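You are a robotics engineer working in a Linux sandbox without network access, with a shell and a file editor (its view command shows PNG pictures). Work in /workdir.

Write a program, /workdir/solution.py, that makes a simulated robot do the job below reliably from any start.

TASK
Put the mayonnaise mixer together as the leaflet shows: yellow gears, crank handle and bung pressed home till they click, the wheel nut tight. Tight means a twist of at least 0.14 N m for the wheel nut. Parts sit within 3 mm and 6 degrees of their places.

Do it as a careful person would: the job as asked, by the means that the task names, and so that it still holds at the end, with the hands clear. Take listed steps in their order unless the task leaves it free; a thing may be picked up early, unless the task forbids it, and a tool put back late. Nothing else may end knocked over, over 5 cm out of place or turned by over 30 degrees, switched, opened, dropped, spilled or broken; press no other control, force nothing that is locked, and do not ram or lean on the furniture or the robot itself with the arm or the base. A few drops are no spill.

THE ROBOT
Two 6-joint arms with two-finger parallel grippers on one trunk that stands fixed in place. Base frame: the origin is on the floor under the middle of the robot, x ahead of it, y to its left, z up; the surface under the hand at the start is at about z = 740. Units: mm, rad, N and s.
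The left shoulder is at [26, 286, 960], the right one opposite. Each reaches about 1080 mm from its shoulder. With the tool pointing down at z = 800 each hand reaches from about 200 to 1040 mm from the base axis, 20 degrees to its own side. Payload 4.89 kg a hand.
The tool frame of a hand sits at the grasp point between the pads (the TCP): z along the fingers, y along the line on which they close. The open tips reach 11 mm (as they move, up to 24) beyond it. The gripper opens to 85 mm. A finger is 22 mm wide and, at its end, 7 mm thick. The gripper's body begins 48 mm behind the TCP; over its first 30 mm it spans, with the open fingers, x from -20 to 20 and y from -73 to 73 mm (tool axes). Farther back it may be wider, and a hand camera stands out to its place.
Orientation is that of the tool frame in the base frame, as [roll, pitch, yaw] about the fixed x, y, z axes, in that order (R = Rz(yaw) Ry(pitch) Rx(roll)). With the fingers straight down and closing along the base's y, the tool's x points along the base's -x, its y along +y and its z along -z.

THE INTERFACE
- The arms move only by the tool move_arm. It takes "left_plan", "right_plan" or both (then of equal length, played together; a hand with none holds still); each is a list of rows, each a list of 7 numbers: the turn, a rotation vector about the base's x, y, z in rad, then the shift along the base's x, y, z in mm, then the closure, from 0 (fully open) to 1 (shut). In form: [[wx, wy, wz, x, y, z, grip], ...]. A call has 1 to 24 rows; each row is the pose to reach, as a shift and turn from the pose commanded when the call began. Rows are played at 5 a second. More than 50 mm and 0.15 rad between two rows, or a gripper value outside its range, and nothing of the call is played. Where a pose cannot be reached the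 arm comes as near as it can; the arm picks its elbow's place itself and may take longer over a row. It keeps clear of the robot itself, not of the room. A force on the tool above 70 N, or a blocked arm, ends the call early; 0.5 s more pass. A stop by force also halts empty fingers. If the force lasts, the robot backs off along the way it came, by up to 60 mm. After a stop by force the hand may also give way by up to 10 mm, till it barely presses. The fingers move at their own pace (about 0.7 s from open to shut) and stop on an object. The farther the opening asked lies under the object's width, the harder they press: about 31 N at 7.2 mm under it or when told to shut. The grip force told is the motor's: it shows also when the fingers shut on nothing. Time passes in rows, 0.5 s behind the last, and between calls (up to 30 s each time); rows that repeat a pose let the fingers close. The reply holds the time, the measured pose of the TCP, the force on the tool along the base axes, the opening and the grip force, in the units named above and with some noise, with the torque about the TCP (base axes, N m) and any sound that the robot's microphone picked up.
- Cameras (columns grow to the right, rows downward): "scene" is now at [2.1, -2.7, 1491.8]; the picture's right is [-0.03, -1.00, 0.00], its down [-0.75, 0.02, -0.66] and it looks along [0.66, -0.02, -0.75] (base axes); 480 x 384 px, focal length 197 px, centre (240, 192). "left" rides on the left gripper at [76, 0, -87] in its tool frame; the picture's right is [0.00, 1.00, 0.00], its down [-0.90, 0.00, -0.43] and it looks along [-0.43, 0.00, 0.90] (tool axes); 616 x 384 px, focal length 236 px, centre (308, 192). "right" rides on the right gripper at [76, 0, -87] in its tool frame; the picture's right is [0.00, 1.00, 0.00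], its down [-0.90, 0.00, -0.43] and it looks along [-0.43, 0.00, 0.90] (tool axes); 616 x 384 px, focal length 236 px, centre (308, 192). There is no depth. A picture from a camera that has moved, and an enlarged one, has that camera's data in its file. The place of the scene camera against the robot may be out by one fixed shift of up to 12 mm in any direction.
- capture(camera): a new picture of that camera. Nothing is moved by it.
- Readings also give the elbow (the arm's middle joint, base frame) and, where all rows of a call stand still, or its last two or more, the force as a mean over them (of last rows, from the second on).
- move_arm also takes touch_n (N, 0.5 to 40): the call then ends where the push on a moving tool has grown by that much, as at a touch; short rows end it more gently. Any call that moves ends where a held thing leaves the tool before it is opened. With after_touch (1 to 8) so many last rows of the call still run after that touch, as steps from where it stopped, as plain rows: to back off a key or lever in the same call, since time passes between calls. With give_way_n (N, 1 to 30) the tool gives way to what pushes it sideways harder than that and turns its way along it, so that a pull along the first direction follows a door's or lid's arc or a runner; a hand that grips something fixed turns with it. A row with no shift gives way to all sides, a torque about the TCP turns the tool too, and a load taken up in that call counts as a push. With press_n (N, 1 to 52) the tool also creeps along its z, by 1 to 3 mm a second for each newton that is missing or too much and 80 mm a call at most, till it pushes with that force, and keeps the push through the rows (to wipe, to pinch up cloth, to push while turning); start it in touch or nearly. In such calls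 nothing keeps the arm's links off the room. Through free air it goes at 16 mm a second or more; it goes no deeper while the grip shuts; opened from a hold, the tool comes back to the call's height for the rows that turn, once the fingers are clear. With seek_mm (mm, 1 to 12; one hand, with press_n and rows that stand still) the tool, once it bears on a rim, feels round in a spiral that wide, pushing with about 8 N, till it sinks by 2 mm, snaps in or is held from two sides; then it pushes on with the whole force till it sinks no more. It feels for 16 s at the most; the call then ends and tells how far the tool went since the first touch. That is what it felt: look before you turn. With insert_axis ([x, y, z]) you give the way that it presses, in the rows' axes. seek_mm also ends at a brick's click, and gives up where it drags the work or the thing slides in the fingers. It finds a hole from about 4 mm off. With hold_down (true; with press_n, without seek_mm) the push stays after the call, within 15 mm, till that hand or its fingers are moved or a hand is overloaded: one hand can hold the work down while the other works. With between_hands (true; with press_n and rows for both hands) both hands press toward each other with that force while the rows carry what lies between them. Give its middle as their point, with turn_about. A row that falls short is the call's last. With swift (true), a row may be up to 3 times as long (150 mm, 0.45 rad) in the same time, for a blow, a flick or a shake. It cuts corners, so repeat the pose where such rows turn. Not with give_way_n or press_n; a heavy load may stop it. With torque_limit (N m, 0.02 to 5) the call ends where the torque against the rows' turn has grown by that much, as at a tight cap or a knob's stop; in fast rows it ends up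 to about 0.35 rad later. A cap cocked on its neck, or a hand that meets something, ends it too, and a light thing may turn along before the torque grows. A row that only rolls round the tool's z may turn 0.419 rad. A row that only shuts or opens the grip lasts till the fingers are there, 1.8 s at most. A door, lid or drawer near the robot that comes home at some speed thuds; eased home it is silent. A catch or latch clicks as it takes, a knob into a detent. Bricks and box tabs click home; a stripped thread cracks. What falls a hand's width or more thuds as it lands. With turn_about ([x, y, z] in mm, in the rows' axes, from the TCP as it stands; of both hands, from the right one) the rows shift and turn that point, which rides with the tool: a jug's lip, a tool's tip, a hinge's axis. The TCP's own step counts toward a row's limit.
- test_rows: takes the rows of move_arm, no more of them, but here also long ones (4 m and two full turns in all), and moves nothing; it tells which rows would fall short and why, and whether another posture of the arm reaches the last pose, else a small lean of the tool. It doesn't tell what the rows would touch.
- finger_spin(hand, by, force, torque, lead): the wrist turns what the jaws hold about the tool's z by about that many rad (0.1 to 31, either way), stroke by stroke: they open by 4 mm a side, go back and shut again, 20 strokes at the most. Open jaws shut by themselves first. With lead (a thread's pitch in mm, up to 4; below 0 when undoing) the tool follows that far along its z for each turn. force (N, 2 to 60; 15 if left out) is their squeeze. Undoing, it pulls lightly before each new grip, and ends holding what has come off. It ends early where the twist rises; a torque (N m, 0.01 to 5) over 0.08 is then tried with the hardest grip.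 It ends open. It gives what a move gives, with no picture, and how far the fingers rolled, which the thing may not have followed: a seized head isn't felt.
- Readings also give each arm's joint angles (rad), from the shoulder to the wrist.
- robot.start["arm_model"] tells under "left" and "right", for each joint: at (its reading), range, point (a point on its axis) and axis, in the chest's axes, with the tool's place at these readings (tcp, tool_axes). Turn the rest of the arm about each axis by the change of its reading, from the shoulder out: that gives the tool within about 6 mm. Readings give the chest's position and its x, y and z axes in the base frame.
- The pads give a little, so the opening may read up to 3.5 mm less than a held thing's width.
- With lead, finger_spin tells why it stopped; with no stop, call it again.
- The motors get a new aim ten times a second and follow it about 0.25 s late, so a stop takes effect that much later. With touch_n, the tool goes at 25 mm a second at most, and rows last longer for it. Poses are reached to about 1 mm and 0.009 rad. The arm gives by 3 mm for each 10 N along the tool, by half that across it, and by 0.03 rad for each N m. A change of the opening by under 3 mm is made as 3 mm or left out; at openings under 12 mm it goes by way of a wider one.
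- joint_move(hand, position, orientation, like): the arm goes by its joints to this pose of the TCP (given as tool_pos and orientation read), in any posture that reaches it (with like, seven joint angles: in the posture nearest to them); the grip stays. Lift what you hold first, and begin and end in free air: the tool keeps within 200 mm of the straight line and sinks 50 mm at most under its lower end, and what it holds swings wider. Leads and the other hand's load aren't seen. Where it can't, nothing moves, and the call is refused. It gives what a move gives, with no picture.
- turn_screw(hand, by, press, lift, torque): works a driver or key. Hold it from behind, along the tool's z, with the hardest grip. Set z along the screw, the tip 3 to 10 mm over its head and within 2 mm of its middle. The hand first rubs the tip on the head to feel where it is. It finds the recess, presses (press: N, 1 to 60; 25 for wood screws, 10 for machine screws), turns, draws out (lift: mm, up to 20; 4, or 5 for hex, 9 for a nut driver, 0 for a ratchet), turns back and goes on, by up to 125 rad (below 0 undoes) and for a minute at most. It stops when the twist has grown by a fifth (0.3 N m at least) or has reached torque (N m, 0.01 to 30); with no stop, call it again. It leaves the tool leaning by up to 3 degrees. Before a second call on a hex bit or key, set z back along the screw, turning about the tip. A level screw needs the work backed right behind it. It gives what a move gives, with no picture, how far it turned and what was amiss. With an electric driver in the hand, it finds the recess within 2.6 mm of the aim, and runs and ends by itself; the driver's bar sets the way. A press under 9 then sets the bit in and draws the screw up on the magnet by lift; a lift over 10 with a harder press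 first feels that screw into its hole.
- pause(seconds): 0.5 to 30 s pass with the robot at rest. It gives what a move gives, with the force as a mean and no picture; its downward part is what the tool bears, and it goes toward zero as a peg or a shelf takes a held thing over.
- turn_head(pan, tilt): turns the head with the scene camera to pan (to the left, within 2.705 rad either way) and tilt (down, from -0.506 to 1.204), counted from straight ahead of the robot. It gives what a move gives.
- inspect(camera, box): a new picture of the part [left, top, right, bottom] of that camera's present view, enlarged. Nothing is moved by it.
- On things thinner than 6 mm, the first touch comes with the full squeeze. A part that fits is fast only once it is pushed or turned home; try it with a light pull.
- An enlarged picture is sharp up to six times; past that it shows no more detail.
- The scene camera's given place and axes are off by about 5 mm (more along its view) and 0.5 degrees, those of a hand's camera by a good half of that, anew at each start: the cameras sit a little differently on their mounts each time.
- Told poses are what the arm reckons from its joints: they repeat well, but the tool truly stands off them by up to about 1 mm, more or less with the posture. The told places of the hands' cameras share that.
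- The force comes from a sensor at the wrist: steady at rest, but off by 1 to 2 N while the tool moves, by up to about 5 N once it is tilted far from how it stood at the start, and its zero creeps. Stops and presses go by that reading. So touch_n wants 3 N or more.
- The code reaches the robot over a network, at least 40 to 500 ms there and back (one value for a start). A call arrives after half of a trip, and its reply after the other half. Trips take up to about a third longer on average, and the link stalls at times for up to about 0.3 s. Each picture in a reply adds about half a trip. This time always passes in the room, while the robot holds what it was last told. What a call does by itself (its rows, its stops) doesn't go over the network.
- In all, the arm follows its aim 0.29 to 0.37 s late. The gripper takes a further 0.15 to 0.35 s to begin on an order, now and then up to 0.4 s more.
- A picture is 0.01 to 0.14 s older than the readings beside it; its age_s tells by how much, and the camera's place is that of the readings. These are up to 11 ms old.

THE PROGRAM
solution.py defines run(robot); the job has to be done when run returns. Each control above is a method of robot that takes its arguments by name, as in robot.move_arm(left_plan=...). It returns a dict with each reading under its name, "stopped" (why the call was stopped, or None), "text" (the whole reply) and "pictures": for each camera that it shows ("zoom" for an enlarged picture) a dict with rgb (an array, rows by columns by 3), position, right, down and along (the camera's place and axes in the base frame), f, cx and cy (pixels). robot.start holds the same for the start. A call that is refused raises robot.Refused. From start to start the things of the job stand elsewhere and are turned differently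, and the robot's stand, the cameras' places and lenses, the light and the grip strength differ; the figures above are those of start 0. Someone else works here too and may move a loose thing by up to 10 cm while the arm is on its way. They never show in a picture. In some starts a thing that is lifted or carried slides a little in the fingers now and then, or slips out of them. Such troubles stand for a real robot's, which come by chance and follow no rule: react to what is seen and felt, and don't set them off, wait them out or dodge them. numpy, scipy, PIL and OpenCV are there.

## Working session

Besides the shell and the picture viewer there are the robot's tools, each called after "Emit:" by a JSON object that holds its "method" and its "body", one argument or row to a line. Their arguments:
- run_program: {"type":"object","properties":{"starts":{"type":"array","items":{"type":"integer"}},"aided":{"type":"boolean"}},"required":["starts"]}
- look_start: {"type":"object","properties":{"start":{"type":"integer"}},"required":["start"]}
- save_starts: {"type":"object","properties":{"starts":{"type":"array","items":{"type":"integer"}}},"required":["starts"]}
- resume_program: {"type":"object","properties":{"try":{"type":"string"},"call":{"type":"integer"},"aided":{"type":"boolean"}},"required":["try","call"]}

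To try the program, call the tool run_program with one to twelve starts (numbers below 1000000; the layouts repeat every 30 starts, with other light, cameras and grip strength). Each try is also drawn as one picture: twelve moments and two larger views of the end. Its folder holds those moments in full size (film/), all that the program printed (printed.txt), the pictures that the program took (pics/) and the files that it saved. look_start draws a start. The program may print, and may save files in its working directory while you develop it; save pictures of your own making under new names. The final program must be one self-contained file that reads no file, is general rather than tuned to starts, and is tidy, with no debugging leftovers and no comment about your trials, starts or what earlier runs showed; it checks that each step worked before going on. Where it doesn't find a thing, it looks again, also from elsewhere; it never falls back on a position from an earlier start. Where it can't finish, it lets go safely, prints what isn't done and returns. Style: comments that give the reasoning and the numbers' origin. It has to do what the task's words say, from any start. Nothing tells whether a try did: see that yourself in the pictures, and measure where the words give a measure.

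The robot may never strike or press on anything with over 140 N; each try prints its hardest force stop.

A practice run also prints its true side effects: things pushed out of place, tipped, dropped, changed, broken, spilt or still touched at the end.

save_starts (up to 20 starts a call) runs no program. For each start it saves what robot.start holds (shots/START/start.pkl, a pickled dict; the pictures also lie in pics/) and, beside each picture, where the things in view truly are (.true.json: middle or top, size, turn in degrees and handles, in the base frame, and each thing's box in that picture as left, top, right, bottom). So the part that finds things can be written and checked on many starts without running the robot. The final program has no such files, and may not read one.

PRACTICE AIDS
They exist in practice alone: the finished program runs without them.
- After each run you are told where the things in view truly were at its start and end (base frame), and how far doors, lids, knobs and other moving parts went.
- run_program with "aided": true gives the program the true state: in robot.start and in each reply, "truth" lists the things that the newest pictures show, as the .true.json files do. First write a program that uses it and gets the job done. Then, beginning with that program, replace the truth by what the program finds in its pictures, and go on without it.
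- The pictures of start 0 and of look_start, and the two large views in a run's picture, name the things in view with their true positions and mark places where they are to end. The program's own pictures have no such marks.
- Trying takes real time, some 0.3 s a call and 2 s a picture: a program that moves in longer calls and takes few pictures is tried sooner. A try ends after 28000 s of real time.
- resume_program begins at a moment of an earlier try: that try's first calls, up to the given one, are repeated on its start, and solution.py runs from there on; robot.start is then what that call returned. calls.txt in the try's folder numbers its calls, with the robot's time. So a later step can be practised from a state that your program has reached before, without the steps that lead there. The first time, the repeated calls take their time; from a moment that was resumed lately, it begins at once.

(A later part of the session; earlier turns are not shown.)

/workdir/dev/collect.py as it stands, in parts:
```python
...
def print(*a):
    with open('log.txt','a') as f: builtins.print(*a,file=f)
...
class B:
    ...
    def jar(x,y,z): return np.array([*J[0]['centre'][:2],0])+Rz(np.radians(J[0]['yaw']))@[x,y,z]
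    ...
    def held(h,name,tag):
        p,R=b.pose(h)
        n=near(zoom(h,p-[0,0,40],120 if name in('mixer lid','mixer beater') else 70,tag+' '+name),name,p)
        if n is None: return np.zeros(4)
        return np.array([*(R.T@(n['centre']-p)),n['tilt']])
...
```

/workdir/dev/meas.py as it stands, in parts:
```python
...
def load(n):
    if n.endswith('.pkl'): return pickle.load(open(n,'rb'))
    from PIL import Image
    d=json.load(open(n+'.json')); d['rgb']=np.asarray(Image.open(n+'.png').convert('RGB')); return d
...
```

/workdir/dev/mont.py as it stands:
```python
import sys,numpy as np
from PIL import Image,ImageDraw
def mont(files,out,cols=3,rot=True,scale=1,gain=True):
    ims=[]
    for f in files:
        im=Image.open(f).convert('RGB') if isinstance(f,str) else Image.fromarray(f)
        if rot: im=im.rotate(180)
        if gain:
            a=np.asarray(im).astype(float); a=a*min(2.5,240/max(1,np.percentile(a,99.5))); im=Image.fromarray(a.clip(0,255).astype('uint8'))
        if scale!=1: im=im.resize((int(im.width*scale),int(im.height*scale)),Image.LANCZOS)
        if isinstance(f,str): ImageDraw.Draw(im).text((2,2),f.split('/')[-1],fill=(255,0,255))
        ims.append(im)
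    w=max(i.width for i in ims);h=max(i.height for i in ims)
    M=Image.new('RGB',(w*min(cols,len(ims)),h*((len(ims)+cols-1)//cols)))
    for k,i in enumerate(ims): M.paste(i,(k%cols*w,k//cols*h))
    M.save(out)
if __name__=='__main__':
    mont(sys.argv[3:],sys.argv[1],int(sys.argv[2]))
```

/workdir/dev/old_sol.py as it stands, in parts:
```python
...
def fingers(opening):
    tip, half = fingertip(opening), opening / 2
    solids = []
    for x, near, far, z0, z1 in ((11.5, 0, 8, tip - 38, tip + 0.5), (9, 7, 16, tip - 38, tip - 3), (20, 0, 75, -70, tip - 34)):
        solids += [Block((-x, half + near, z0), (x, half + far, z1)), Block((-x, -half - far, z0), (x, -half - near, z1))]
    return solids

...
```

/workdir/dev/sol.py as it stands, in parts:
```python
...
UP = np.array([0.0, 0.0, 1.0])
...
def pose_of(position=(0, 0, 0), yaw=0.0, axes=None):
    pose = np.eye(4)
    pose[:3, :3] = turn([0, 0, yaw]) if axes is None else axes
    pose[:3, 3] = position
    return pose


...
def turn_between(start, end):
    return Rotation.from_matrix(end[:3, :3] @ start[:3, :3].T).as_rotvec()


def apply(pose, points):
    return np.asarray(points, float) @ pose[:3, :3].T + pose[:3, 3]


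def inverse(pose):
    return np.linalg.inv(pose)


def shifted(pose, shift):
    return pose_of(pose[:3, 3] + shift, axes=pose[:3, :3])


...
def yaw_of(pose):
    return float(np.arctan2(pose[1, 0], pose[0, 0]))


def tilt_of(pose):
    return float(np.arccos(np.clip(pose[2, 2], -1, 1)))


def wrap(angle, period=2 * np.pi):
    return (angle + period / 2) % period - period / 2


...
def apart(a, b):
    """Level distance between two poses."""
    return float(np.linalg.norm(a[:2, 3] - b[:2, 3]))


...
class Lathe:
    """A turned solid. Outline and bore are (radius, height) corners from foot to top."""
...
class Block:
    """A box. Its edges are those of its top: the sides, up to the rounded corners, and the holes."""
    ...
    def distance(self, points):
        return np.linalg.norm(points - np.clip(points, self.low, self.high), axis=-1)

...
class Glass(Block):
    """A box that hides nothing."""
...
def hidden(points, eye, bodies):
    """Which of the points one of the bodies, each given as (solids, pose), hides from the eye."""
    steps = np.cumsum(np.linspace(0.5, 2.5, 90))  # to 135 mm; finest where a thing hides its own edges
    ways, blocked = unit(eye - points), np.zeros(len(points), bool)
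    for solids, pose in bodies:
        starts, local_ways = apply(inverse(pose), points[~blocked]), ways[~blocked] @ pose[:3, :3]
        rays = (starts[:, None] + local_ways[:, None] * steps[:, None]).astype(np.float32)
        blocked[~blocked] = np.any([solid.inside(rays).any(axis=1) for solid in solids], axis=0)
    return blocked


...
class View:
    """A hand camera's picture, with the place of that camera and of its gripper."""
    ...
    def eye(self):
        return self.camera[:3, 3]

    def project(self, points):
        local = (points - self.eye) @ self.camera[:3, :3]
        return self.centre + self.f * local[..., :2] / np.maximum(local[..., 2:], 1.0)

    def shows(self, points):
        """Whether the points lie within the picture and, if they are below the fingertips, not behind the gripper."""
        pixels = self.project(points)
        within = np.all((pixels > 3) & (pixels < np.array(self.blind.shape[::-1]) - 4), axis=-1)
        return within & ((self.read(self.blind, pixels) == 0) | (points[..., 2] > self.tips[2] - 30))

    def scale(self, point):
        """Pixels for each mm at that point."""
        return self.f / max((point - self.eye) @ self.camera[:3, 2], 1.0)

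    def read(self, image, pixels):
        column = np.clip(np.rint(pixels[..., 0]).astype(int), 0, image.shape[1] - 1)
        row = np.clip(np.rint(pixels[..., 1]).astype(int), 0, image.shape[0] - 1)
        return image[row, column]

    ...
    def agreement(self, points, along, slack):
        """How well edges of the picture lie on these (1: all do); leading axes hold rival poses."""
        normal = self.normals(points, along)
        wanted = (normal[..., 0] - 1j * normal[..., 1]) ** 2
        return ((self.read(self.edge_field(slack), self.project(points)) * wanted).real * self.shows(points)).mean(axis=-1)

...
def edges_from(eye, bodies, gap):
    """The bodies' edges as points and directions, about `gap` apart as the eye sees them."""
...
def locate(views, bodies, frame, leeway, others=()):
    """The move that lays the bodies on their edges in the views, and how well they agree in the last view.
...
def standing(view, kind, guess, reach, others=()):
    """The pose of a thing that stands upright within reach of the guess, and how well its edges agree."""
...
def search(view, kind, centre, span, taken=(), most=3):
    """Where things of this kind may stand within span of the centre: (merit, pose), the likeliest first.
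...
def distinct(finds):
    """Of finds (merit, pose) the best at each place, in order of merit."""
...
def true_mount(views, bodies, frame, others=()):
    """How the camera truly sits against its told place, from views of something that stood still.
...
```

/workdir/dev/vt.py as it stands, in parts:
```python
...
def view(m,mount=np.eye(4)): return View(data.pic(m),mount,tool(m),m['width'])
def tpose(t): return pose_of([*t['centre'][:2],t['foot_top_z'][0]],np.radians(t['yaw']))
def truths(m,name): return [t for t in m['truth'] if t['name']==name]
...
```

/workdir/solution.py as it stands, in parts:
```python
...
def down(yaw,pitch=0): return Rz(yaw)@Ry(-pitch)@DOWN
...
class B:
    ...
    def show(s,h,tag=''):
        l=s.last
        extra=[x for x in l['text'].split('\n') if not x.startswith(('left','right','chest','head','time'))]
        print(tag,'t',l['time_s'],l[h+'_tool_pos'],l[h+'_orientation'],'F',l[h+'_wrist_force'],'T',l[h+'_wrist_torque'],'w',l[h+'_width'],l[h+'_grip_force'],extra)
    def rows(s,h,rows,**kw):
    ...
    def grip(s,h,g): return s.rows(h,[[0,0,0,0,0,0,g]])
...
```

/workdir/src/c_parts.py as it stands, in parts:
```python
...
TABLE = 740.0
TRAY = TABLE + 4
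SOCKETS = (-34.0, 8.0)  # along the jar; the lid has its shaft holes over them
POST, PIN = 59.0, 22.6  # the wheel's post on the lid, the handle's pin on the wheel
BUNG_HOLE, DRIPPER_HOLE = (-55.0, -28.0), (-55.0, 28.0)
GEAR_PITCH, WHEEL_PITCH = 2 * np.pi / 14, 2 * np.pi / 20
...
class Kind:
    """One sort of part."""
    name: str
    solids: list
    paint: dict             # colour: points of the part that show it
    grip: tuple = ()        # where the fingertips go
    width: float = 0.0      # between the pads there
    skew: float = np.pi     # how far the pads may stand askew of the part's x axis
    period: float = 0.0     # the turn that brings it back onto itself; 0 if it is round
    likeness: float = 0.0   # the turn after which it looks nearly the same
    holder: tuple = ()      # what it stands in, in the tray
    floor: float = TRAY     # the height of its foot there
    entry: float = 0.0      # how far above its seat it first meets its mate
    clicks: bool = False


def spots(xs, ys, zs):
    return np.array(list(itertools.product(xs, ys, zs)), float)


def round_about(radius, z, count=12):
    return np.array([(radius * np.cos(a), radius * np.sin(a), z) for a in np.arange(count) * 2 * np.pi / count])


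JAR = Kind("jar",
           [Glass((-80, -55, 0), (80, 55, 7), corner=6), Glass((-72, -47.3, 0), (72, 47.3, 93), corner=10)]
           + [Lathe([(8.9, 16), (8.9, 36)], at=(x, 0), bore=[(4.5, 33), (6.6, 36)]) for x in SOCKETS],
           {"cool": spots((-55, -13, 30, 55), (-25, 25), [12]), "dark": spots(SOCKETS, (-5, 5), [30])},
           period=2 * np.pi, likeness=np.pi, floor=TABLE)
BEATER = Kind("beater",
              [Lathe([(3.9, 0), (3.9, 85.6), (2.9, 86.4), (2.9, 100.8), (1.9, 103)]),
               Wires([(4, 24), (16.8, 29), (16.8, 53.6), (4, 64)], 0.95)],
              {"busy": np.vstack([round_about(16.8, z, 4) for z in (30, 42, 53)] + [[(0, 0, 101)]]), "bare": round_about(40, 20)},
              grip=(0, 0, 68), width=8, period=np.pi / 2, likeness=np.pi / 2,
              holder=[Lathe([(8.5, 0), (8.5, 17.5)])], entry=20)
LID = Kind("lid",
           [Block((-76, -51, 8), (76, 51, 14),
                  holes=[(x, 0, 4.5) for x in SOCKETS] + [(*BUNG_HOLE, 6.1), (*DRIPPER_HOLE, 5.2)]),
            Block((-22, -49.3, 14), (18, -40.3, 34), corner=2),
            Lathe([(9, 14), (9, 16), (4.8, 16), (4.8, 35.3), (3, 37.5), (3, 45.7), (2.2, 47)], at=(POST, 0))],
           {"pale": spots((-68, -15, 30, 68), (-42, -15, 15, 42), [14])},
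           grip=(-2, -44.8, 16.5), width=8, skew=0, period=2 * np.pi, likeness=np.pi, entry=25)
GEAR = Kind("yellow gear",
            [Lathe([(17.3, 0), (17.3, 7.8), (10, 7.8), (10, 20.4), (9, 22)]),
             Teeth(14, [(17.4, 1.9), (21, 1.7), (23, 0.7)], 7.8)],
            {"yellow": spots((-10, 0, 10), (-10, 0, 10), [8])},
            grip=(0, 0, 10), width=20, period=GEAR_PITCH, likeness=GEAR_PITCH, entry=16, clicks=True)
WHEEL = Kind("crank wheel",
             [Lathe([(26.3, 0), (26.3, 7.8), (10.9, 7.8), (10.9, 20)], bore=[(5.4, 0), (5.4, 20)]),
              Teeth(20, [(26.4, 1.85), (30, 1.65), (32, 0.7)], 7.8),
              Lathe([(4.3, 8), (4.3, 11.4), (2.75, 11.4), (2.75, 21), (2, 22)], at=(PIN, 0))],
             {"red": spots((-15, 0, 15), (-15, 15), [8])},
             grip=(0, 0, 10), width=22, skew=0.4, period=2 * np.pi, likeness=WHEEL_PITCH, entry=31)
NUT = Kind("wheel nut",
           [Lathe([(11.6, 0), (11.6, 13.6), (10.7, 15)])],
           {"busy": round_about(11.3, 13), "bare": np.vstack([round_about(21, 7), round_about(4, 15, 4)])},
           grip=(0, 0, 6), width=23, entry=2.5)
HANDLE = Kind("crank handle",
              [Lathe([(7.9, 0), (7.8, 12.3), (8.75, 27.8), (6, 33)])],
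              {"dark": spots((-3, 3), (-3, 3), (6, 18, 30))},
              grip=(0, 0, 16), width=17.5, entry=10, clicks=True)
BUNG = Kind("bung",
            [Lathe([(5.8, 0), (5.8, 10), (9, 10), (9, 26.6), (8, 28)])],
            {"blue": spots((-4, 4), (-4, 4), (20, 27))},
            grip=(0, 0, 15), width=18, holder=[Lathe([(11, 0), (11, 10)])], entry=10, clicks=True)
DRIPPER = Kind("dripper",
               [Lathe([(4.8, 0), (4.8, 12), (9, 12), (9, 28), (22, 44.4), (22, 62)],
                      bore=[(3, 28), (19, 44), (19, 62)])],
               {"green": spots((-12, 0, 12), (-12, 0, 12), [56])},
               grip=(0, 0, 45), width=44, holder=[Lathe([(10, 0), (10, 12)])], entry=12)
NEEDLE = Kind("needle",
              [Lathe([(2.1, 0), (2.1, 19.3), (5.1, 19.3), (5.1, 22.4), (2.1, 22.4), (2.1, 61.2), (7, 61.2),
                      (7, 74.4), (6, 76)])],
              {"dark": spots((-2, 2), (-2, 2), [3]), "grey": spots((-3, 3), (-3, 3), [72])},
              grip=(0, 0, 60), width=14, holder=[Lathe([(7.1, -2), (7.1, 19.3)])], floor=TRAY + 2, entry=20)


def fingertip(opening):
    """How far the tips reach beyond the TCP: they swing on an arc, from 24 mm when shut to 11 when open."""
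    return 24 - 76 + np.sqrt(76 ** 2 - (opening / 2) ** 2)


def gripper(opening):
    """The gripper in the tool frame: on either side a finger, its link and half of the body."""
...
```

View /workdir/tmp/m.png

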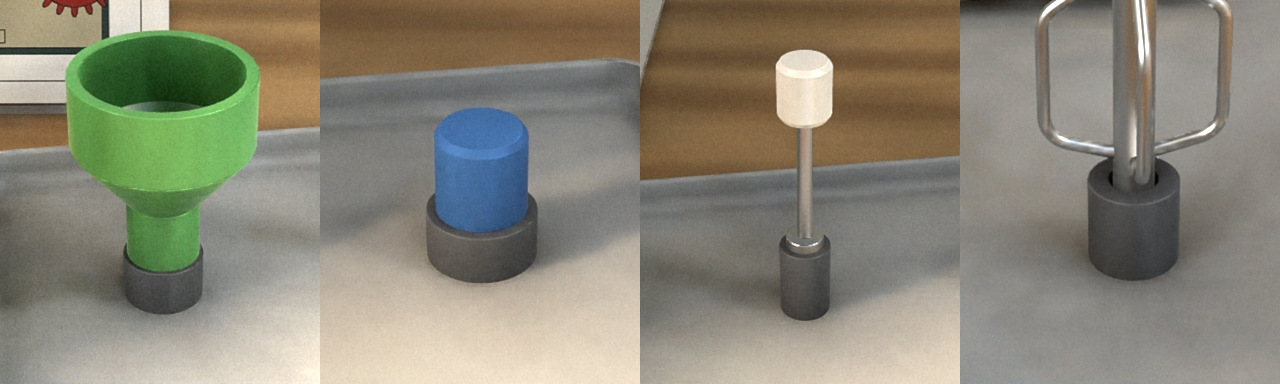

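```bash
cd /workdir && python - <<'E'
import json
t=json.load(open('shots/0/pics/000_scene.true.json'))['things']
print([(x['name'],x['size'],x['foot_top_z']) for x in t if 'tray' in x['name']])
s=open('src/c_parts.py').read()
s=s.replace("[Lathe([(3.9, 0), (3.9, 85.6), (2.9, 86.4), (2.9, 100.8), (1.9, 103)]),","[Lathe([(2.5, 0), (3.9, 2), (3.9, 85.7), (2.9, 86.5), (2.9, 101), (1.9, 103)]),").replace("(4, 24), (16.8, 29), (16.8, 53.6), (4, 64)","(4, 24.5), (16.8, 29.2), (16.8, 53.7), (4, 64)")
s=s.replace("Lathe([(5.8, 0), (5.8, 10), (9, 10), (9, 26.6), (8, 28)])","Lathe([(3.5, 0), (5.9, 2.2), (5.9, 10.2), (9, 10.2), (9, 26.5), (8, 28)])")
s=s.replace("Lathe([(4.8, 0), (4.8, 12), (9, 12), (9, 28)","Lathe([(3, 0), (4.8, 1.4), (4.8, 12), (9, 12), (9, 28)")
s=s.replace("""Lathe([(2.1, 0), (2.1, 19.3), (5.1, 19.3), (5.1, 22.4), (2.1, 22.4), (2.1, 61.2), (7, 61.2),
                      (7, 74.4), (6, 76)])""","""Lathe([(1, 0), (2.1, 1.8), (2.1, 19.8), (5.1, 19.8), (5.1, 22.8), (2.1, 22.8), (2.1, 61.3), (7, 61.3),
                      (7, 74.4), (6, 76)])""").replace("(7.1, 19.3)","(7.1, 19.6)")
s=s.replace('''    paint: dict             # colour: points of the part that show it
''','''    paint: dict             # colour: points at the part that show it
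    least: float            # its edges agree at least this well where it is there, and half as well where not
    size: tuple             # its radius and height
''')
for name,least,size in (("{\"cool\": spots((-55, -13, 30, 55), (-25, 25), [12]), \"dark\": spots(SOCKETS, (-5, 5), [30])},\n           ",.5,(85,93)),
  ("\"bare\": round_about(40, 20)},\n              ",.33,(19,103)),("(-42, -15, 15, 42), [14])},\n           ",.6,(80,47)),("(-10, 0, 10), [8])},\n            ",.4,(23,22)),
  ("(-15, 15), [8])},\n             ",.4,(32,22)),("round_about(4, 15, 4)])},\n           ",.28,(12,15)),("(6, 18, 30))},\n              ",.55,(9,33)),("(20, 27))},\n            ",.5,(11,28)),("[56])},\n               ",.55,(22,62)),("[72])},\n              ",.5,(7,76))):
    assert s.count(name)==1,name
    s=s.replace(name,name+'least=%s, size=%s, '%(least,size))
s=s.replace('''

def fingertip''','''GEAR_TRAY = Kind("tray", [Glass((-118, -163, 0), (118, 163, 26), corner=20)],
                 {"grey": spots((-105, 105), (-50, 0, 50), [4])},
                 least=0.4, size=(0, 26), period=np.pi, likeness=np.pi, floor=TABLE)


def fingertip''')
s+='''

WRIST = Block((-45, -45, -200), (105, 45, -62))  # room for the wrist and the camera, in the tool frame
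'''
open('src/c_parts.py','w').write(s)
E
cat > src/e_hand.py <<'E'


# ------------------------------------------------------------------ the hands

DOWN = pose_of(axes=np.diag([-1.0, 1.0, -1.0]))
WIDE = 85.0
MOST_HEADING = 2.3  # the wrist turns 3.05 rad either way, and the arm's own swing takes up to 0.7 of that


class Trouble(Exception):
    """The job can't go on."""


class Slipped(Exception):
    """What a hand held has left its fingers."""


def pointing_down(position, heading=0.0):
    """A tool pose; at heading 0 the fingers close along y and the camera is on the robot's side."""
    return pose_of(position, heading) @ DOWN


def heading_of(tool):
    return yaw_of(tool @ DOWN)


class Hand:
    """One arm with its gripper and camera."""

    def __init__(self, robot, side):
        self.robot, self.side = robot, side
        self.mount = np.eye(4)
        self.clicks = 0
        self.load = None  # the thing in its fingers
        self.take(robot.start)
        self.closure = float(np.clip(1 - self.opening / WIDE, 0, 1))
        self.lens = View(robot.start["pictures"][side], self.mount, self.pose, self.opening)
        self.lens_place = inverse(self.pose) @ self.lens.told

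    def take(self, reply):
        self.pose = pose_of(reply[self.side + "_tool_pos"],
                            axes=Rotation.from_euler("xyz", reply[self.side + "_orientation"]).as_matrix())
        self.opening, self.stopped = reply[self.side + "_width"], reply.get("stopped")
        self.clicks += "snap" in reply["text"]
        self.reply = reply  #D
        if self.stopped or "heard" in reply["text"]: log("    !", self.side, (self.stopped or "")[:70], [x for x in reply["text"].split("\n") if "heard" in x], self.pose[:3, 3])  #D

    def play(self, steps, **options):
        """Plays steps (turn, shift); tells whether they ran to their end."""
        rows = [[*map(float, step), self.closure] for step in steps]
        self.take(self.robot.move_arm(**{self.side + "_plan": rows}, **options))
        if self.load and self.opening < self.load.kind.width - 5:
            raise Slipped
        return not self.stopped

    def shift(self, way, twist=(0, 0, 0), pace=40.0, **options):
        """Goes this far, at `pace` mm a row, and comes to rest; tells whether it got there."""
        whole = np.concatenate([twist, way])
        count = int(max(1, np.ceil(np.linalg.norm(way) / pace), np.ceil(np.linalg.norm(twist) / 0.13)))
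        for done in range(0, count, 23):
            steps = [whole * (k + 1) / count for k in range(min(23, count - done))]
            if not self.play(steps + steps[-1:], **options):
                return False
        return True

    def move(self, goal, **options):
        return self.shift(goal[:3, 3] - self.pose[:3, 3], turn_between(self.pose, goal), **options)

    def rise(self, way):
        """Straight up: gently out of whatever it is in, then briskly."""
        self.shift(min(way, 25) * UP, pace=8)
        if way > 25:
            self.shift((way - 25) * UP)

    def travel(self, goal, height):
        """Up to that height at least, across, and over the goal; the wrist turns by way of heading 0."""
        if self.pose[2, 3] < height - 3:
            self.shift((height - self.pose[2, 3]) * UP)
        legs = [shifted(goal, max(0.0, height - goal[2, 3]) * UP)]
        start, end = heading_of(self.pose), heading_of(goal)
        if abs(end - start) > 2.5:
            legs.insert(0, pointing_down((self.pose[:3, 3] + legs[0][:3, 3]) / 2, (start + end) / 2))
        for leg in legs:
            if not self.move(leg) and not self.move(leg, pace=20, touch_n=10):
                raise Trouble(f"the {self.side} arm was stopped on its way: {self.stopped}")

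    def steer(self, point, goal, heights):
        """Brings a point of the tool frame down to these heights over the goal in turn; tells whether it met nothing.

        The joints have about 0.5 mm of slack. Mending the miss only while going down keeps that
        slack on one side, and mending it in part keeps the tool from swinging to and fro.
        """
        for height in heights:
            miss = goal + height * UP - apply(self.pose, point)
            if np.hypot(*miss[:2]) < 1.5:
                miss[:2] *= 0.7
            if not self.shift(miss, pace=5, touch_n=6):
                return False
        return True

    def open(self, opening):
        self.closure = float(np.clip(1 - opening / WIDE, 0, 1))
        self.load = None
        self.play([np.zeros(6)])

    def press(self, force):
        """Pushes along the fingers for two seconds."""
        self.play([np.zeros(6)] * 10, press_n=force)

    def look(self, point=None, size=0.0):
        """The camera's view, or an enlarged one that is `size` mm high at the point."""
        if point is None:
            picture = self.robot.capture(camera=self.side)["pictures"][self.side]
        else:
            self.lens.camera = self.pose @ self.lens_place @ self.mount
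            whole = np.array(self.lens.blind.shape[::-1])
            half = whole / 2 * np.clip(size * self.lens.scale(point) / whole[1], 1 / 6, 1)
            middle = np.clip(self.lens.project(point), half, whole - half)
            box = [round(float(edge)) for edge in (*(middle - half), *(middle + half))]
            picture = self.robot.inspect(camera=self.side, box=box)["pictures"]["zoom"]
        view = View(picture, self.mount, self.pose, self.opening)
        keep_view(view, picture, self)  #D
        return view
E
cat > src/f_job.py <<'E'


# ------------------------------------------------------------------ the job

LOOKOUT = 1120.0  # from this height a hand's camera sees a whole tray
# Where a part is tried again when it meets a rim, in mm along the tool's x and y. One camera
# judges x worst, since a shift along its line of sight hardly shows.
RETRIES = ((0, 0), (0, 0), (1.2, 0), (-1.2, 0), (0, 1.1), (0, -1.1), (2.3, 0), (-2.3, 0),
           (1.2, 1.2), (-1.2, -1.2), (1.2, -1.2), (-1.2, 1.2))


@dataclass(eq=False)
class Thing:
    kind: Kind
    pose: np.ndarray
    seated: bool = False
    held: np.ndarray = None  # its pose in the tool frame while it is gripped

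    @property
    def body(self):
        return self.kind.solids, self.pose

    @property
    def middle(self):
        return apply(self.pose, [0, 0, self.kind.size[1] / 2])


@dataclass
class Seat:
    """A part's place on its mate."""
    mate: Thing
    offset: tuple
    meshes: Thing = None  # the gear whose teeth it has to fit


def grasp_of(kind, pose, skew):
    """The tool's pose for gripping a part that stands so."""
    return pose @ pointing_down(np.add(kind.grip, fingertip(kind.width) * UP), skew)


def turns_of(kind):
    """The turns that leave a part as good as unturned."""
    return [pose_of(yaw=yaw) for yaw in np.arange(0, 2 * np.pi - 0.01, kind.period or np.pi / 36)]


class Job:
    def __init__(self, robot):
        self.robot = robot
        self.left, self.right = Hand(robot, "left"), Hand(robot, "right")
        self.things = []
        self.jar = self.lid = None
        self.steps = ["first beater", "second beater", "lid", "first gear", "second gear", "crank wheel",
                      "wheel nut", "crank handle", "bung", "dripper", "needle"]

    def assemble(self):
        left, right = self.left, self.right
        self.park(right)
        views = self.survey(left, (670, 340))
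        lid = self.find(left, LID, views)
        self.calibrate(left, lid)
        views = self.survey(left, lid.pose[:2, 3] - (90, 0))
        beaters = [self.find(left, BEATER, views) for _ in SOCKETS]
        self.jar = self.find(left, JAR, self.survey(left, (660, 0), enlarged=False))
        self.jar.seated = True
        self.confirm(left, self.jar, pointing_down([*self.jar.pose[:2, 3] + (50, 0), 980]))
        for beater, x in zip(beaters, SOCKETS):
            self.build_in(left, beater, Seat(self.jar, (x, 0, 16)))
        self.build_in(left, lid, Seat(self.jar, (0, 0, 86)))
        self.lid = lid
        self.park(left)

        self.calibrate(right, lid)
        views = self.survey(right, (660, -290))
        # The plain parts come last, when the places of the coloured ones are ruled out.
        first, second, wheel, dripper, bung, needle, handle, nut = (
            self.find(right, kind, views) for kind in (GEAR, GEAR, WHEEL, DRIPPER, BUNG, NEEDLE, HANDLE, NUT))
        self.things += [Thing(GEAR_TRAY, pose) for _, pose in self.finds(GEAR_TRAY, views)[:1]]
        self.build_in(right, first, Seat(beaters[0], (0, 0, 87)))
        self.build_in(right, second, Seat(beaters[1], (0, 0, 87), meshes=first))
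        self.build_in(right, wheel, Seat(lid, (POST, 0, 16), meshes=second))
        self.build_in(right, nut, Seat(lid, (POST, 0, 44.5)))
        self.build_in(right, handle, Seat(wheel, (PIN, 0, 12)))
        self.build_in(right, bung, Seat(lid, (*BUNG_HOLE, 4)))
        self.build_in(right, dripper, Seat(lid, (*DRIPPER_HOLE, 2)))
        self.build_in(right, needle, Seat(dripper, (0, 0, 8)))
        self.park(right)

    # -------------------------------------------------------------- keeping clear

    def bodies(self, but=()):
        return [thing.body for thing in self.things if thing not in but]

    def clear_height(self, hand):
        """The TCP's height at which the fingers and their load pass over everything."""
        tops = [thing.pose[2, 3] + thing.kind.size[1] for thing in self.things if thing is not hand.load]
        hanging = hand.load.held[2, 3] if hand.load else fingertip(hand.opening)
        return max(tops + [TRAY + BEATER.size[1]]) + 25 + hanging

    def travel(self, hand, goal):
        hand.travel(goal, self.clear_height(hand))

    def park(self, hand):
        self.travel(hand, pointing_down([520, 400 if hand is self.left else -400, LOOKOUT]))

    def awkwardness(self, thing, tools, opening):
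        """For each of the tool's poses at the thing: how near the other things are, and how far the wrist is turned."""
        others = self.bodies(but=[thing])
        points = edges_from(tools[0][:3, 3] + 900 * UP, others, 2.5)[0]
        costs = []
        for tool in tools:
            local = apply(inverse(tool), points)
            room = min(block.distance(local).min() for block in [*gripper(opening), WRIST])
            heading = abs(heading_of(tool))
            costs.append(max(0.0, 7 - room) ** 2 + 2 * heading ** 2 + 1000 * (heading > MOST_HEADING))
        return np.array(costs)

    # -------------------------------------------------------------- looking for things

    def survey(self, hand, centre, enlarged=True):
        """Views of the table round the centre, as (view, middle, span): a whole one, then six enlarged."""
        centre = np.clip(centre, (520, -480), (700, 480))
        self.travel(hand, pointing_down([centre[0] - 60, centre[1], LOOKOUT]))
        hand.open(WIDE)
        middles = [centre + shift for shift in itertools.product((-130, 0, 130), (-100, 100))] if enlarged else []
        return [(hand.look(), centre, 220)] + [(hand.look(np.array([*m, TRAY + 25]), 170), m, 130) for m in middles]

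    def finds(self, kind, views, but=None, wrong=()):
        """The likely places of this kind in the views, other than those that are taken or known to be wrong."""
        taken = [(thing.pose[:2, 3], 0.7 * (thing.kind.size[0] + kind.size[0])) for thing in self.things
                 if thing is not but and kind is not GEAR_TRAY and thing.kind is not GEAR_TRAY]
        taken += [(pose[:2, 3], 6) for pose in wrong]
        found = [find for view, middle, span in (views[:1] if kind.likeness >= np.pi else views[1:])
                 for find in search(view, kind, middle, span, taken)]
        log("  finds", kind.name, [(round(m, 2), p[:2, 3].round()) for m, p in distinct(found)[:3]])  #D
        # Merit adds up to 0.3 for colour to the edges' agreement. Beyond x = 860 stands the leaflet, with its pictures of parts.
        return [(merit, pose) for merit, pose in distinct(found) if merit > kind.least + 0.2 and pose[0, 3] < 860]

    def seek(self, hand, kind, views, but=None, wrong=()):
        """The best place of this kind in the views, or else in new ones from round about."""
        centre = views[0][1]
        for shift in ((-70, 60), (70, -60), (0, 180), (0, -180), None):
            found = self.finds(kind, views, but, wrong)
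            if found:
                return found[0][1]
            if shift:
                views = self.survey(hand, centre + shift, enlarged=kind.likeness < np.pi)
        raise Trouble(f"the {kind.name} is nowhere to be seen standing")

    def find(self, hand, kind, views):
        self.things.append(Thing(kind, self.seek(hand, kind, views)))
        return self.things[-1]

    def find_again(self, hand, thing, wrong=()):
        views = self.survey(hand, thing.pose[:2, 3], enlarged=thing.kind.likeness < np.pi)
        thing.pose = self.seek(hand, thing.kind, views, thing, wrong)

    def confirm(self, hand, thing, tool):
        """Looks at the thing from this pose of the tool; tells whether it stands about where it was thought to."""
        self.travel(hand, tool)
        view = hand.look(thing.middle, 60 + 1.4 * max(thing.kind.size))
        pose, score = standing(view, thing.kind, thing.pose, 8, self.bodies(but=[thing]))
        log("  confirm", thing.kind.name, round(score, 2), (pose - thing.pose)[:3, 3], round(np.degrees(yaw_of(pose)), 1))  #D
        if score >= thing.kind.least:
            thing.pose = pose
        return score >= thing.kind.least

    def calibrate(self, hand, lid):
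        """Finds how the hand's camera truly sits, from five views of the lid with the wrist turned to and fro."""
        for _ in range(3):
            hand.open(WIDE)
            views = []
            for heading, height in ((1.57, 120), (1.57, 210), (0, 160), (-1.57, 210), (-1.57, 120)):
                self.travel(hand, pointing_down(lid.middle + height * UP, heading) @ pose_of([-25, 0, 0]))
                views.append(hand.look(lid.middle, 170))
            mount, move, misfit = true_mount(views, [(lid.kind.solids, lid.pose)], lid.pose, self.bodies(but=[lid]))
            log("calib", hand.side, mount[:3, 3], 1000 * turn_between(np.eye(4), mount), (move @ lid.pose - lid.pose)[:2, 3], round(misfit, 2))  #D
            if misfit < 0.5:  # views of a lid that stood still agree to 0.2 or 0.3 mm
                hand.mount = mount
                self.carry_along(lid, move)
                return
            self.find_mixer(hand) if lid.seated else self.find_again(hand, lid)
        raise Trouble(f"the {hand.side} camera's views of the lid don't agree")

    def carry_along(self, thing, move):
        for other in self.things:
            if other is thing or (thing.seated and other.seated):
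                other.pose = move @ other.pose

    def mixer_moved(self, view, reach, but=()):
        """How the mixer has moved according to this view; None if it isn't within reach of its place."""
        base = self.lid or self.jar
        shown = [thing for thing in self.things if thing.seated and thing not in but and (base is self.jar or thing is not self.jar)]
        move, score = locate([view], [thing.body for thing in shown], base.pose,
                             (reach, reach, 0, 0, 0, reach / 70), self.bodies(but=shown))
        log("  mixer", round(score, 2), (move @ base.pose - base.pose)[:2, 3], round(np.degrees(yaw_of(move)), 2))  #D
        return move if score > 0.35 else None

    def find_mixer(self, hand):
        raise Trouble("the mixer is not where it was")

    # -------------------------------------------------------------- picking up

    def best_skew(self, thing, seat, barred):
        """The gripper's turn against the part that has most room, both where it stands and where it goes."""
        kind = thing.kind
        skews = np.arange(-36, 36) * np.pi / 36
        skews = skews[np.abs(wrap(skews, np.pi)) <= kind.skew + 1e-6]
        grasps = [grasp_of(kind, thing.pose, skew) for skew in skews]
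        costs = self.awkwardness(thing, grasps, kind.width + 18)
        for heading in barred:
            costs += [40 * max(0.0, 1 - abs(wrap(heading_of(grasp) - heading, np.pi))) for grasp in grasps]
        if kind.period > 1:  # with a finer period the part goes in at whatever heading is best there
            place = self.seat_pose(kind, seat)
            costs += np.min([self.awkwardness(thing, [grasp_of(kind, place @ again, skew) for skew in skews],
                                              kind.width + 10) for again in turns_of(kind)], axis=0)
        return skews[costs.argmin()]

    def pick(self, hand, thing, seat):
        kind, wrong, barred = thing.kind, [], []
        for _ in range(8):
            self.rise_clear(hand)
            hand.open(kind.width + 18)
            skew = self.best_skew(thing, seat, barred)
            heading = heading_of(grasp_of(kind, thing.pose, skew))
            if not self.confirm(hand, thing, shifted(grasp_of(kind, thing.pose, skew), 90 * UP)):
                wrong.append(thing.pose)
                self.find_again(hand, thing, wrong)
                continue
            skew = self.best_skew(thing, seat, barred)
            grasp = grasp_of(kind, thing.pose, skew)
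            if abs(heading_of(grasp) - heading) > 0.5:
                continue
            hand.move(shifted(grasp, (hand.pose[2, 3] - grasp[2, 3]) * UP))
            if not hand.steer(np.zeros(3), grasp[:3, 3], (12, 0)):
                barred.append(heading)
                continue
            # Someone may have moved it while the hand came down.
            others = self.bodies(but=[thing])
            pose, score = standing(self.look_in_hand(hand, kind), kind, thing.pose, 2.5, others)
            log("  pre", round(score, 2), (pose - thing.pose)[:2, 3], "heading", round(heading_of(hand.pose), 2), "off", (inverse(hand.pose) @ grasp_of(kind, pose, skew))[:3, 3])  #D
            if score < kind.least or apart(pose, thing.pose) > 2.5:
                continue
            thing.pose = pose
            miss = grasp_of(kind, pose, skew)[:3, 3] - hand.pose[:3, 3]
            if np.linalg.norm(miss) > 1:
                hand.shift(miss, touch_n=6)
            hand.open(0)
            if abs(hand.opening - kind.width) > 4:
                hand.open(kind.width + 18)
                continue
            # The jaws centre it, but it still stands on its foot: so its height is known.
            move, score = locate([self.look_in_hand(hand, kind)], [thing.body], self.pad_frame(hand),
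                                 (1.5, 2.5, 0.2, 0.02, 0.02, 0.1 * bool(kind.period)), [*others, (kind.holder, pose)])
            thing.pose = move @ pose
            thing.held, hand.load = inverse(hand.pose) @ thing.pose, thing
            log("  gripped", round(score, 2), hand.opening, thing.held[:3, 3])  #D
            hand.rise(30)
            return
        raise Trouble(f"the {kind.name} could not be gripped")

    def rise_clear(self, hand):
        if self.clear_height(hand) > hand.pose[2, 3] + 3:
            hand.rise(self.clear_height(hand) - hand.pose[2, 3])

    @staticmethod
    def pad_frame(hand):
        return hand.pose @ pose_of([0, 0, fingertip(hand.opening) - 8])

    @staticmethod
    def look_in_hand(hand, kind):
        below = fingertip(kind.width) + kind.grip[2] - kind.size[1] / 2
        return hand.look(apply(hand.pose, [0, 0, below]), 55 + max(kind.size[0], 0.45 * kind.size[1]))

    # -------------------------------------------------------------- setting in

    def seat_pose(self, kind, seat):
        """Where the part belongs: square to the jar as in the leaflet, but with its teeth in its neighbour's gaps."""
        square = yaw_of((self.lid or self.jar).pose)
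        place, yaw = apply(seat.mate.pose, seat.offset), square
        if seat.meshes:
            # Pitches that the neighbour is turned on from having a gap toward this part; this one turns the other way.
            ahead = wrap((yaw_of(seat.meshes.pose) - square) / GEAR_PITCH - 0.5, 1.0)
            yaw -= ahead * kind.likeness
        if kind is LID:  # the shafts may lean in their sockets; meet them halfway
            place[:2] += 0.5 * (np.mean([thing.pose[:2, 3] for thing in self.things if thing.kind is BEATER], axis=0)
                                - apply(self.jar.pose, [np.mean(SOCKETS), 0, 0])[:2])
        return pose_of(place, yaw)

    def goal_for(self, thing, seat, heading=None):
        """The part's pose in its seat, turned so that the gripper has most room there, or nearest to the heading."""
        place, kind = self.seat_pose(thing.kind, seat), thing.kind
        places = [place @ again for again in turns_of(kind)]
        tools = [place @ inverse(thing.held) for place in places]
        if heading is None:
            return places[self.awkwardness(thing, tools, kind.width + 10).argmin()]
        return places[np.argmin([abs(heading_of(tool) - heading) for tool in tools])]

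    def sight_seat(self, hand, thing, seat):
        """Looks at the seat past the held part, from straight over it: there the arm errs as it will when it sets it in."""
        for _ in range(3):
            place = self.goal_for(thing, seat)
            tool = shifted(place @ inverse(thing.held), (thing.kind.entry + 55) * UP)
            if thing.kind is LID:  # it would hide the jar
                tool = shifted(tool, 110 * self.jar.pose[:3, 1])
            self.travel(hand, tool)
            thing.pose = hand.pose @ thing.held
            view = hand.look(place[:3, 3] + 15 * UP, 150 if self.lid is None else 120)
            move = self.mixer_moved(view, 7)
            if move is None:
                self.find_mixer(hand)
                continue
            self.carry_along(self.jar, move)
            beaters = [other for other in self.things if other.kind is BEATER and thing.kind is LID]
            for other in (seat.mate, seat.meshes, *beaters):
                if other:
                    self.refine(view, other)
            return
        raise Trouble("the mixer can't be made out")

    def refine(self, view, thing):
        """Finds where a built-in part has settled within its play, and how it has turned."""
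        spin = thing.kind.likeness / 2 if thing.kind.likeness < 2 else 0.01
        move, score = locate([view], [thing.body], thing.pose, (1, 1, 0, 0, 0, spin), self.bodies(but=[thing]))
        log("  refine", thing.kind.name, round(score, 2), (move @ thing.pose - thing.pose)[:2, 3], round(np.degrees(yaw_of(move)), 1))  #D
        if score > 0.3:
            thing.pose = move @ thing.pose

    def check_grip(self, hand, thing, view):
        """Measures anew how the part sits in the fingers; tells whether it sits as it did.

        The pads let it slide down, along them, and tilt between them. A fit that is that free is
        less exact, so it only counts where it agrees clearly better.
        """
        thing.pose = hand.pose @ thing.held
        spin, others = 0.03 * bool(thing.kind.period), self.bodies(but=[thing])
        (firm, firm_score), (free, free_score) = (
            locate([view], [thing.body], self.pad_frame(hand), leeway, others)
            for leeway in ((1, 1, 0.2, 0.02, 0.01, spin), (6, 1, 14, 0.06 if thing.kind is LID else 0.02, 0.22, spin)))
        slid = free_score > firm_score + 0.08
        log("  grip", round(firm_score, 2), round(free_score, 2), *[np.concatenate([(inverse(hand.pose) @ m @ thing.pose - thing.held)[:3, 3], np.degrees(hand.pose[:3, :3].T @ turn_between(np.eye(4), m))]) for m in (firm, free)], "SLID" * slid)  #D
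        if max(firm_score, free_score) > 0.3:
            thing.pose = (free if slid else firm) @ thing.pose
            thing.held = inverse(hand.pose) @ thing.pose
        return not slid

    def height_over(self, hand, thing, place):
        return (hand.pose @ thing.held)[2, 3] - place[2, 3]

    def line_up(self, hand, thing, seat):
        """Brings the part upright over its seat, and looks that neither it nor the mixer has shifted; gives its goal."""
        kind, heading = thing.kind, heading_of(self.goal_for(thing, seat) @ inverse(thing.held))
        for _ in range(4):
            place = self.goal_for(thing, seat, heading)
            tool, height = place @ inverse(thing.held), max(self.height_over(hand, thing, place), kind.entry + 15)
            hand.move(shifted(tool, height * UP))
            hand.steer(thing.held[:3, 3], place[:3, 3], [kind.entry + 12])
            view = self.look_in_hand(hand, kind)
            steady = self.check_grip(hand, thing, view)
            move = self.mixer_moved(view, 3)
            if move is not None and apart(move @ place, place) > 1.5:
                self.sight_seat(hand, thing, seat)
            elif steady:
                break
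        return self.goal_for(thing, seat, heading)

    def set_in(self, hand, thing, seat):
        """Sets the held part into its seat, and presses it home if it clicks."""
        kind = thing.kind
        for attempt, aside in enumerate(RETRIES):
            if attempt % 4 < 2:
                self.sight_seat(hand, thing, seat)
            place = self.line_up(hand, thing, seat)
            aim = place[:3, 3] + hand.pose[:3, :2] @ aside
            hand.clicks = 0
            if hand.steer(thing.held[:3, 3], aim, kind.entry + np.array([7, 4, 2])):
                log("  aim", aside, "miss", hand.pose[:3, :2].T @ (apply(hand.pose, thing.held[:3, 3]) - aim), "tilt", round(np.degrees(tilt_of(hand.pose @ thing.held)), 2), "heading", round(heading_of(hand.pose), 2))  #D
                # Slowly where it may meet the rim: a stop takes a quarter of a second.
                if hand.shift(-6 * UP, pace=1.5, touch_n=4):
                    hand.shift(-(self.height_over(hand, thing, place) + 4) * UP, pace=3, touch_n=4)
            height = self.height_over(hand, thing, place)
            log("  touch", kind.name, round(height, 1), hand.reply[hand.side + "_wrist_force"])  #D
            # The bung is tight from its very tip; any other part that is in has gone 3 mm at least.
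            if height < kind.entry - 3 or (kind is BUNG and height < kind.entry + 1):
                for force in (24, 32) if kind.clicks else (10,):
                    if not hand.clicks and (kind.clicks or height > 1.2):
                        hand.press(force)
                        height = self.height_over(hand, thing, place)
                        log("  press", force, round(height, 1), hand.clicks, hand.reply[hand.side + "_wrist_force"])  #D
                        if height > 3:
                            break
            if height < 1.6:
                thing.pose = place
                return
            log("  MISS")  #D
            hand.rise(kind.entry + 15 - height)
        raise Trouble(f"the {kind.name} would not go into its place")

    def tighten(self, hand, nut):
        """Runs the nut down its 6.5 mm of thread, 1 mm a turn, till it is tight."""
        hand.load, top = None, hand.pose[2, 3]
        for _ in range(4):
            # 0.2 N m is safely over the 0.14 asked, and too little to turn the jar on its pad.
            hand.take(self.robot.finger_spin(hand=hand.side, by=13, force=20, torque=0.2, lead=1))
            log("  spin", hand.pose[:3, 3], round(heading_of(hand.pose), 2), [x for x in hand.reply["text"].split("\n") if not x.startswith(("left", "right", "chest", "head"))], hand.reply[hand.side + "_wrist_torque"])  #D
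            if hand.stopped:
                break
        if "twist" not in (hand.stopped or "") or top - hand.pose[2, 3] < 4:
            raise Trouble("the wheel nut did not run down and come tight")
        nut.pose = shifted(nut.pose, -6.5 * UP)

    def in_place(self, hand, thing):
        """Looks whether the part that was let go sits where it belongs."""
        view = hand.look(thing.middle, 130)
        move = self.mixer_moved(view, 6, but=[thing])
        if move is not None:
            self.carry_along(self.jar, move)
        spin = min(thing.kind.likeness / 2, 0.05)
        move, score = locate([view], [thing.body], thing.pose, (1.2, 1.2, 8, 0.08, 0.08, spin), self.bodies(but=[thing]))
        pose = move @ thing.pose
        log("  result", thing.kind.name, round(score, 2), (pose - thing.pose)[:3, 3], "tilt", round(np.degrees(tilt_of(pose)), 1), "yaw", round(np.degrees(yaw_of(move)), 1), "t", hand.reply["time_s"])  #D
        self.refine(view, thing)
        return score > 0.3 and abs(pose[2, 3] - thing.pose[2, 3]) < 3 and tilt_of(pose) < 0.1

    def build_in(self, hand, thing, seat):
        log(self.steps[0].upper())  #D
        self.pick(hand, thing, seat)
        self.set_in(hand, thing, seat)
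        if thing.kind.clicks and not hand.clicks: log("  NOCLICK")  #D
        if thing.kind is NUT:
            self.tighten(hand, thing)
        hand.open(thing.kind.width + 10)
        thing.seated = True
        hand.rise(70)
        if not self.in_place(hand, thing): log("  NOTINPLACE")  #D
        self.steps.pop(0)


def run(robot):
    job = Job(robot)
    try:
        job.assemble()
    except (Trouble, Slipped, robot.Refused) as trouble:
        print(f"Stopped: {trouble!r}. Not done: {', '.join(job.steps)}.")
    finally:  #D
        save_views()  #D
E
cat > src/g_debug.py <<'E'
import pickle  #D
np.set_printoptions(precision=2, suppress=True, linewidth=200, legacy="1.25")  #D
VIEWS = []  #D
def log(*a):  #D
    with open("log.txt", "a") as f: print(*a, file=f)  #D
def keep_view(view, picture, hand):  #D
    VIEWS.append(dict(pic={k: v for k, v in picture.items() if k != "rgb"}, tool=hand.pose, opening=hand.opening, mount=hand.mount))  #D
    log("    #%d" % (len(VIEWS) - 1))  #D
def save_views():  #D
    pickle.dump(VIEWS, open("views.pkl", "wb"))  #D
E
cat > dev/build.py <<'E'
import glob,sys
s=''.join(open(f).read() for f in sorted(glob.glob('/workdir/src/*.py')))
open('/workdir/dev/sol.py','w').write(s)
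if sys.argv[0].endswith('build.py'):
    if 'final' in sys.argv: s=''.join(l for l in s.splitlines(True) if not l.rstrip().endswith('#D'))
    compile(s,'solution.py','exec'); open('/workdir/solution.py','w').write(s)
E
sed -i 's/blocked\[~blocked\] = np.any(\[solid.inside(rays).any(axis=1) for solid in solids\], axis=0)/blocked[~blocked] = np.any([solid.inside(rays).any(axis=1) for solid in solids], axis=0)/' src/b_solids.py
python dev/build.py && cat > tmp/f2.py <<'E'
import sys;sys.path.insert(0,'dev')
from vt import *
for d in sorted(glob.glob('runs/011_*'))[:8]:
    m=data.run(d)[7]; v=view(m); t0=time.time(); f=search(v,GEAR_TRAY,(660,-290),220); T=tpose(truths(m,'gear tray')[0])
    print([(round(s,2),(p-T)[:2,3],round(np.degrees(wrap(yaw_of(p)-yaw_of(T),np.pi)),1)) for s,p in f[:2]],round(time.time()-t0,1))
E
python tmp/f2.py
```

```text
[('whisk tray', [240.0, 330.0, 22.0], [740.0, 762.0]), ('gear tray', [240.0, 330.0, 26.0], [740.0, 766.0])]
[(1.07, array([  3.86, -11.58]), 0.2), (0.92, array([-17.72, -14.63]), 0.1)] 4.5
[(1.19, array([-1.94,  3.26]), 0.3), (0.76, array([-46.77,  46.17]), -89.9)] 5.2
[(1.17, array([-0.94, -0.82]), 0.4), (0.91, array([32.15, -0.55]), 0.4)] 5.2
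[(1.2, array([-1.3 ,  4.45]), -0.3), (0.84, array([-78.05,   7.49]), -0.3)] 4.3
[(1.21, array([-5.08,  3.27]), 0.1), (0.72, array([-49.87, -41.31]), -90.0)] 5.2
[(1.22, array([-4.01, -1.95]), 0.1), (0.88, array([79.9 , -5.86]), -0.7)] 5.3
[(1.15, array([ 1.1 , -5.77]), 0.2), (0.95, array([-17.24,  -5.85]), 0.6)] 4.5
[(1.21, array([-7.58, 12.39]), 0.3), (0.91, array([-34.  ,   9.03]), 3.0)] 4.6
```

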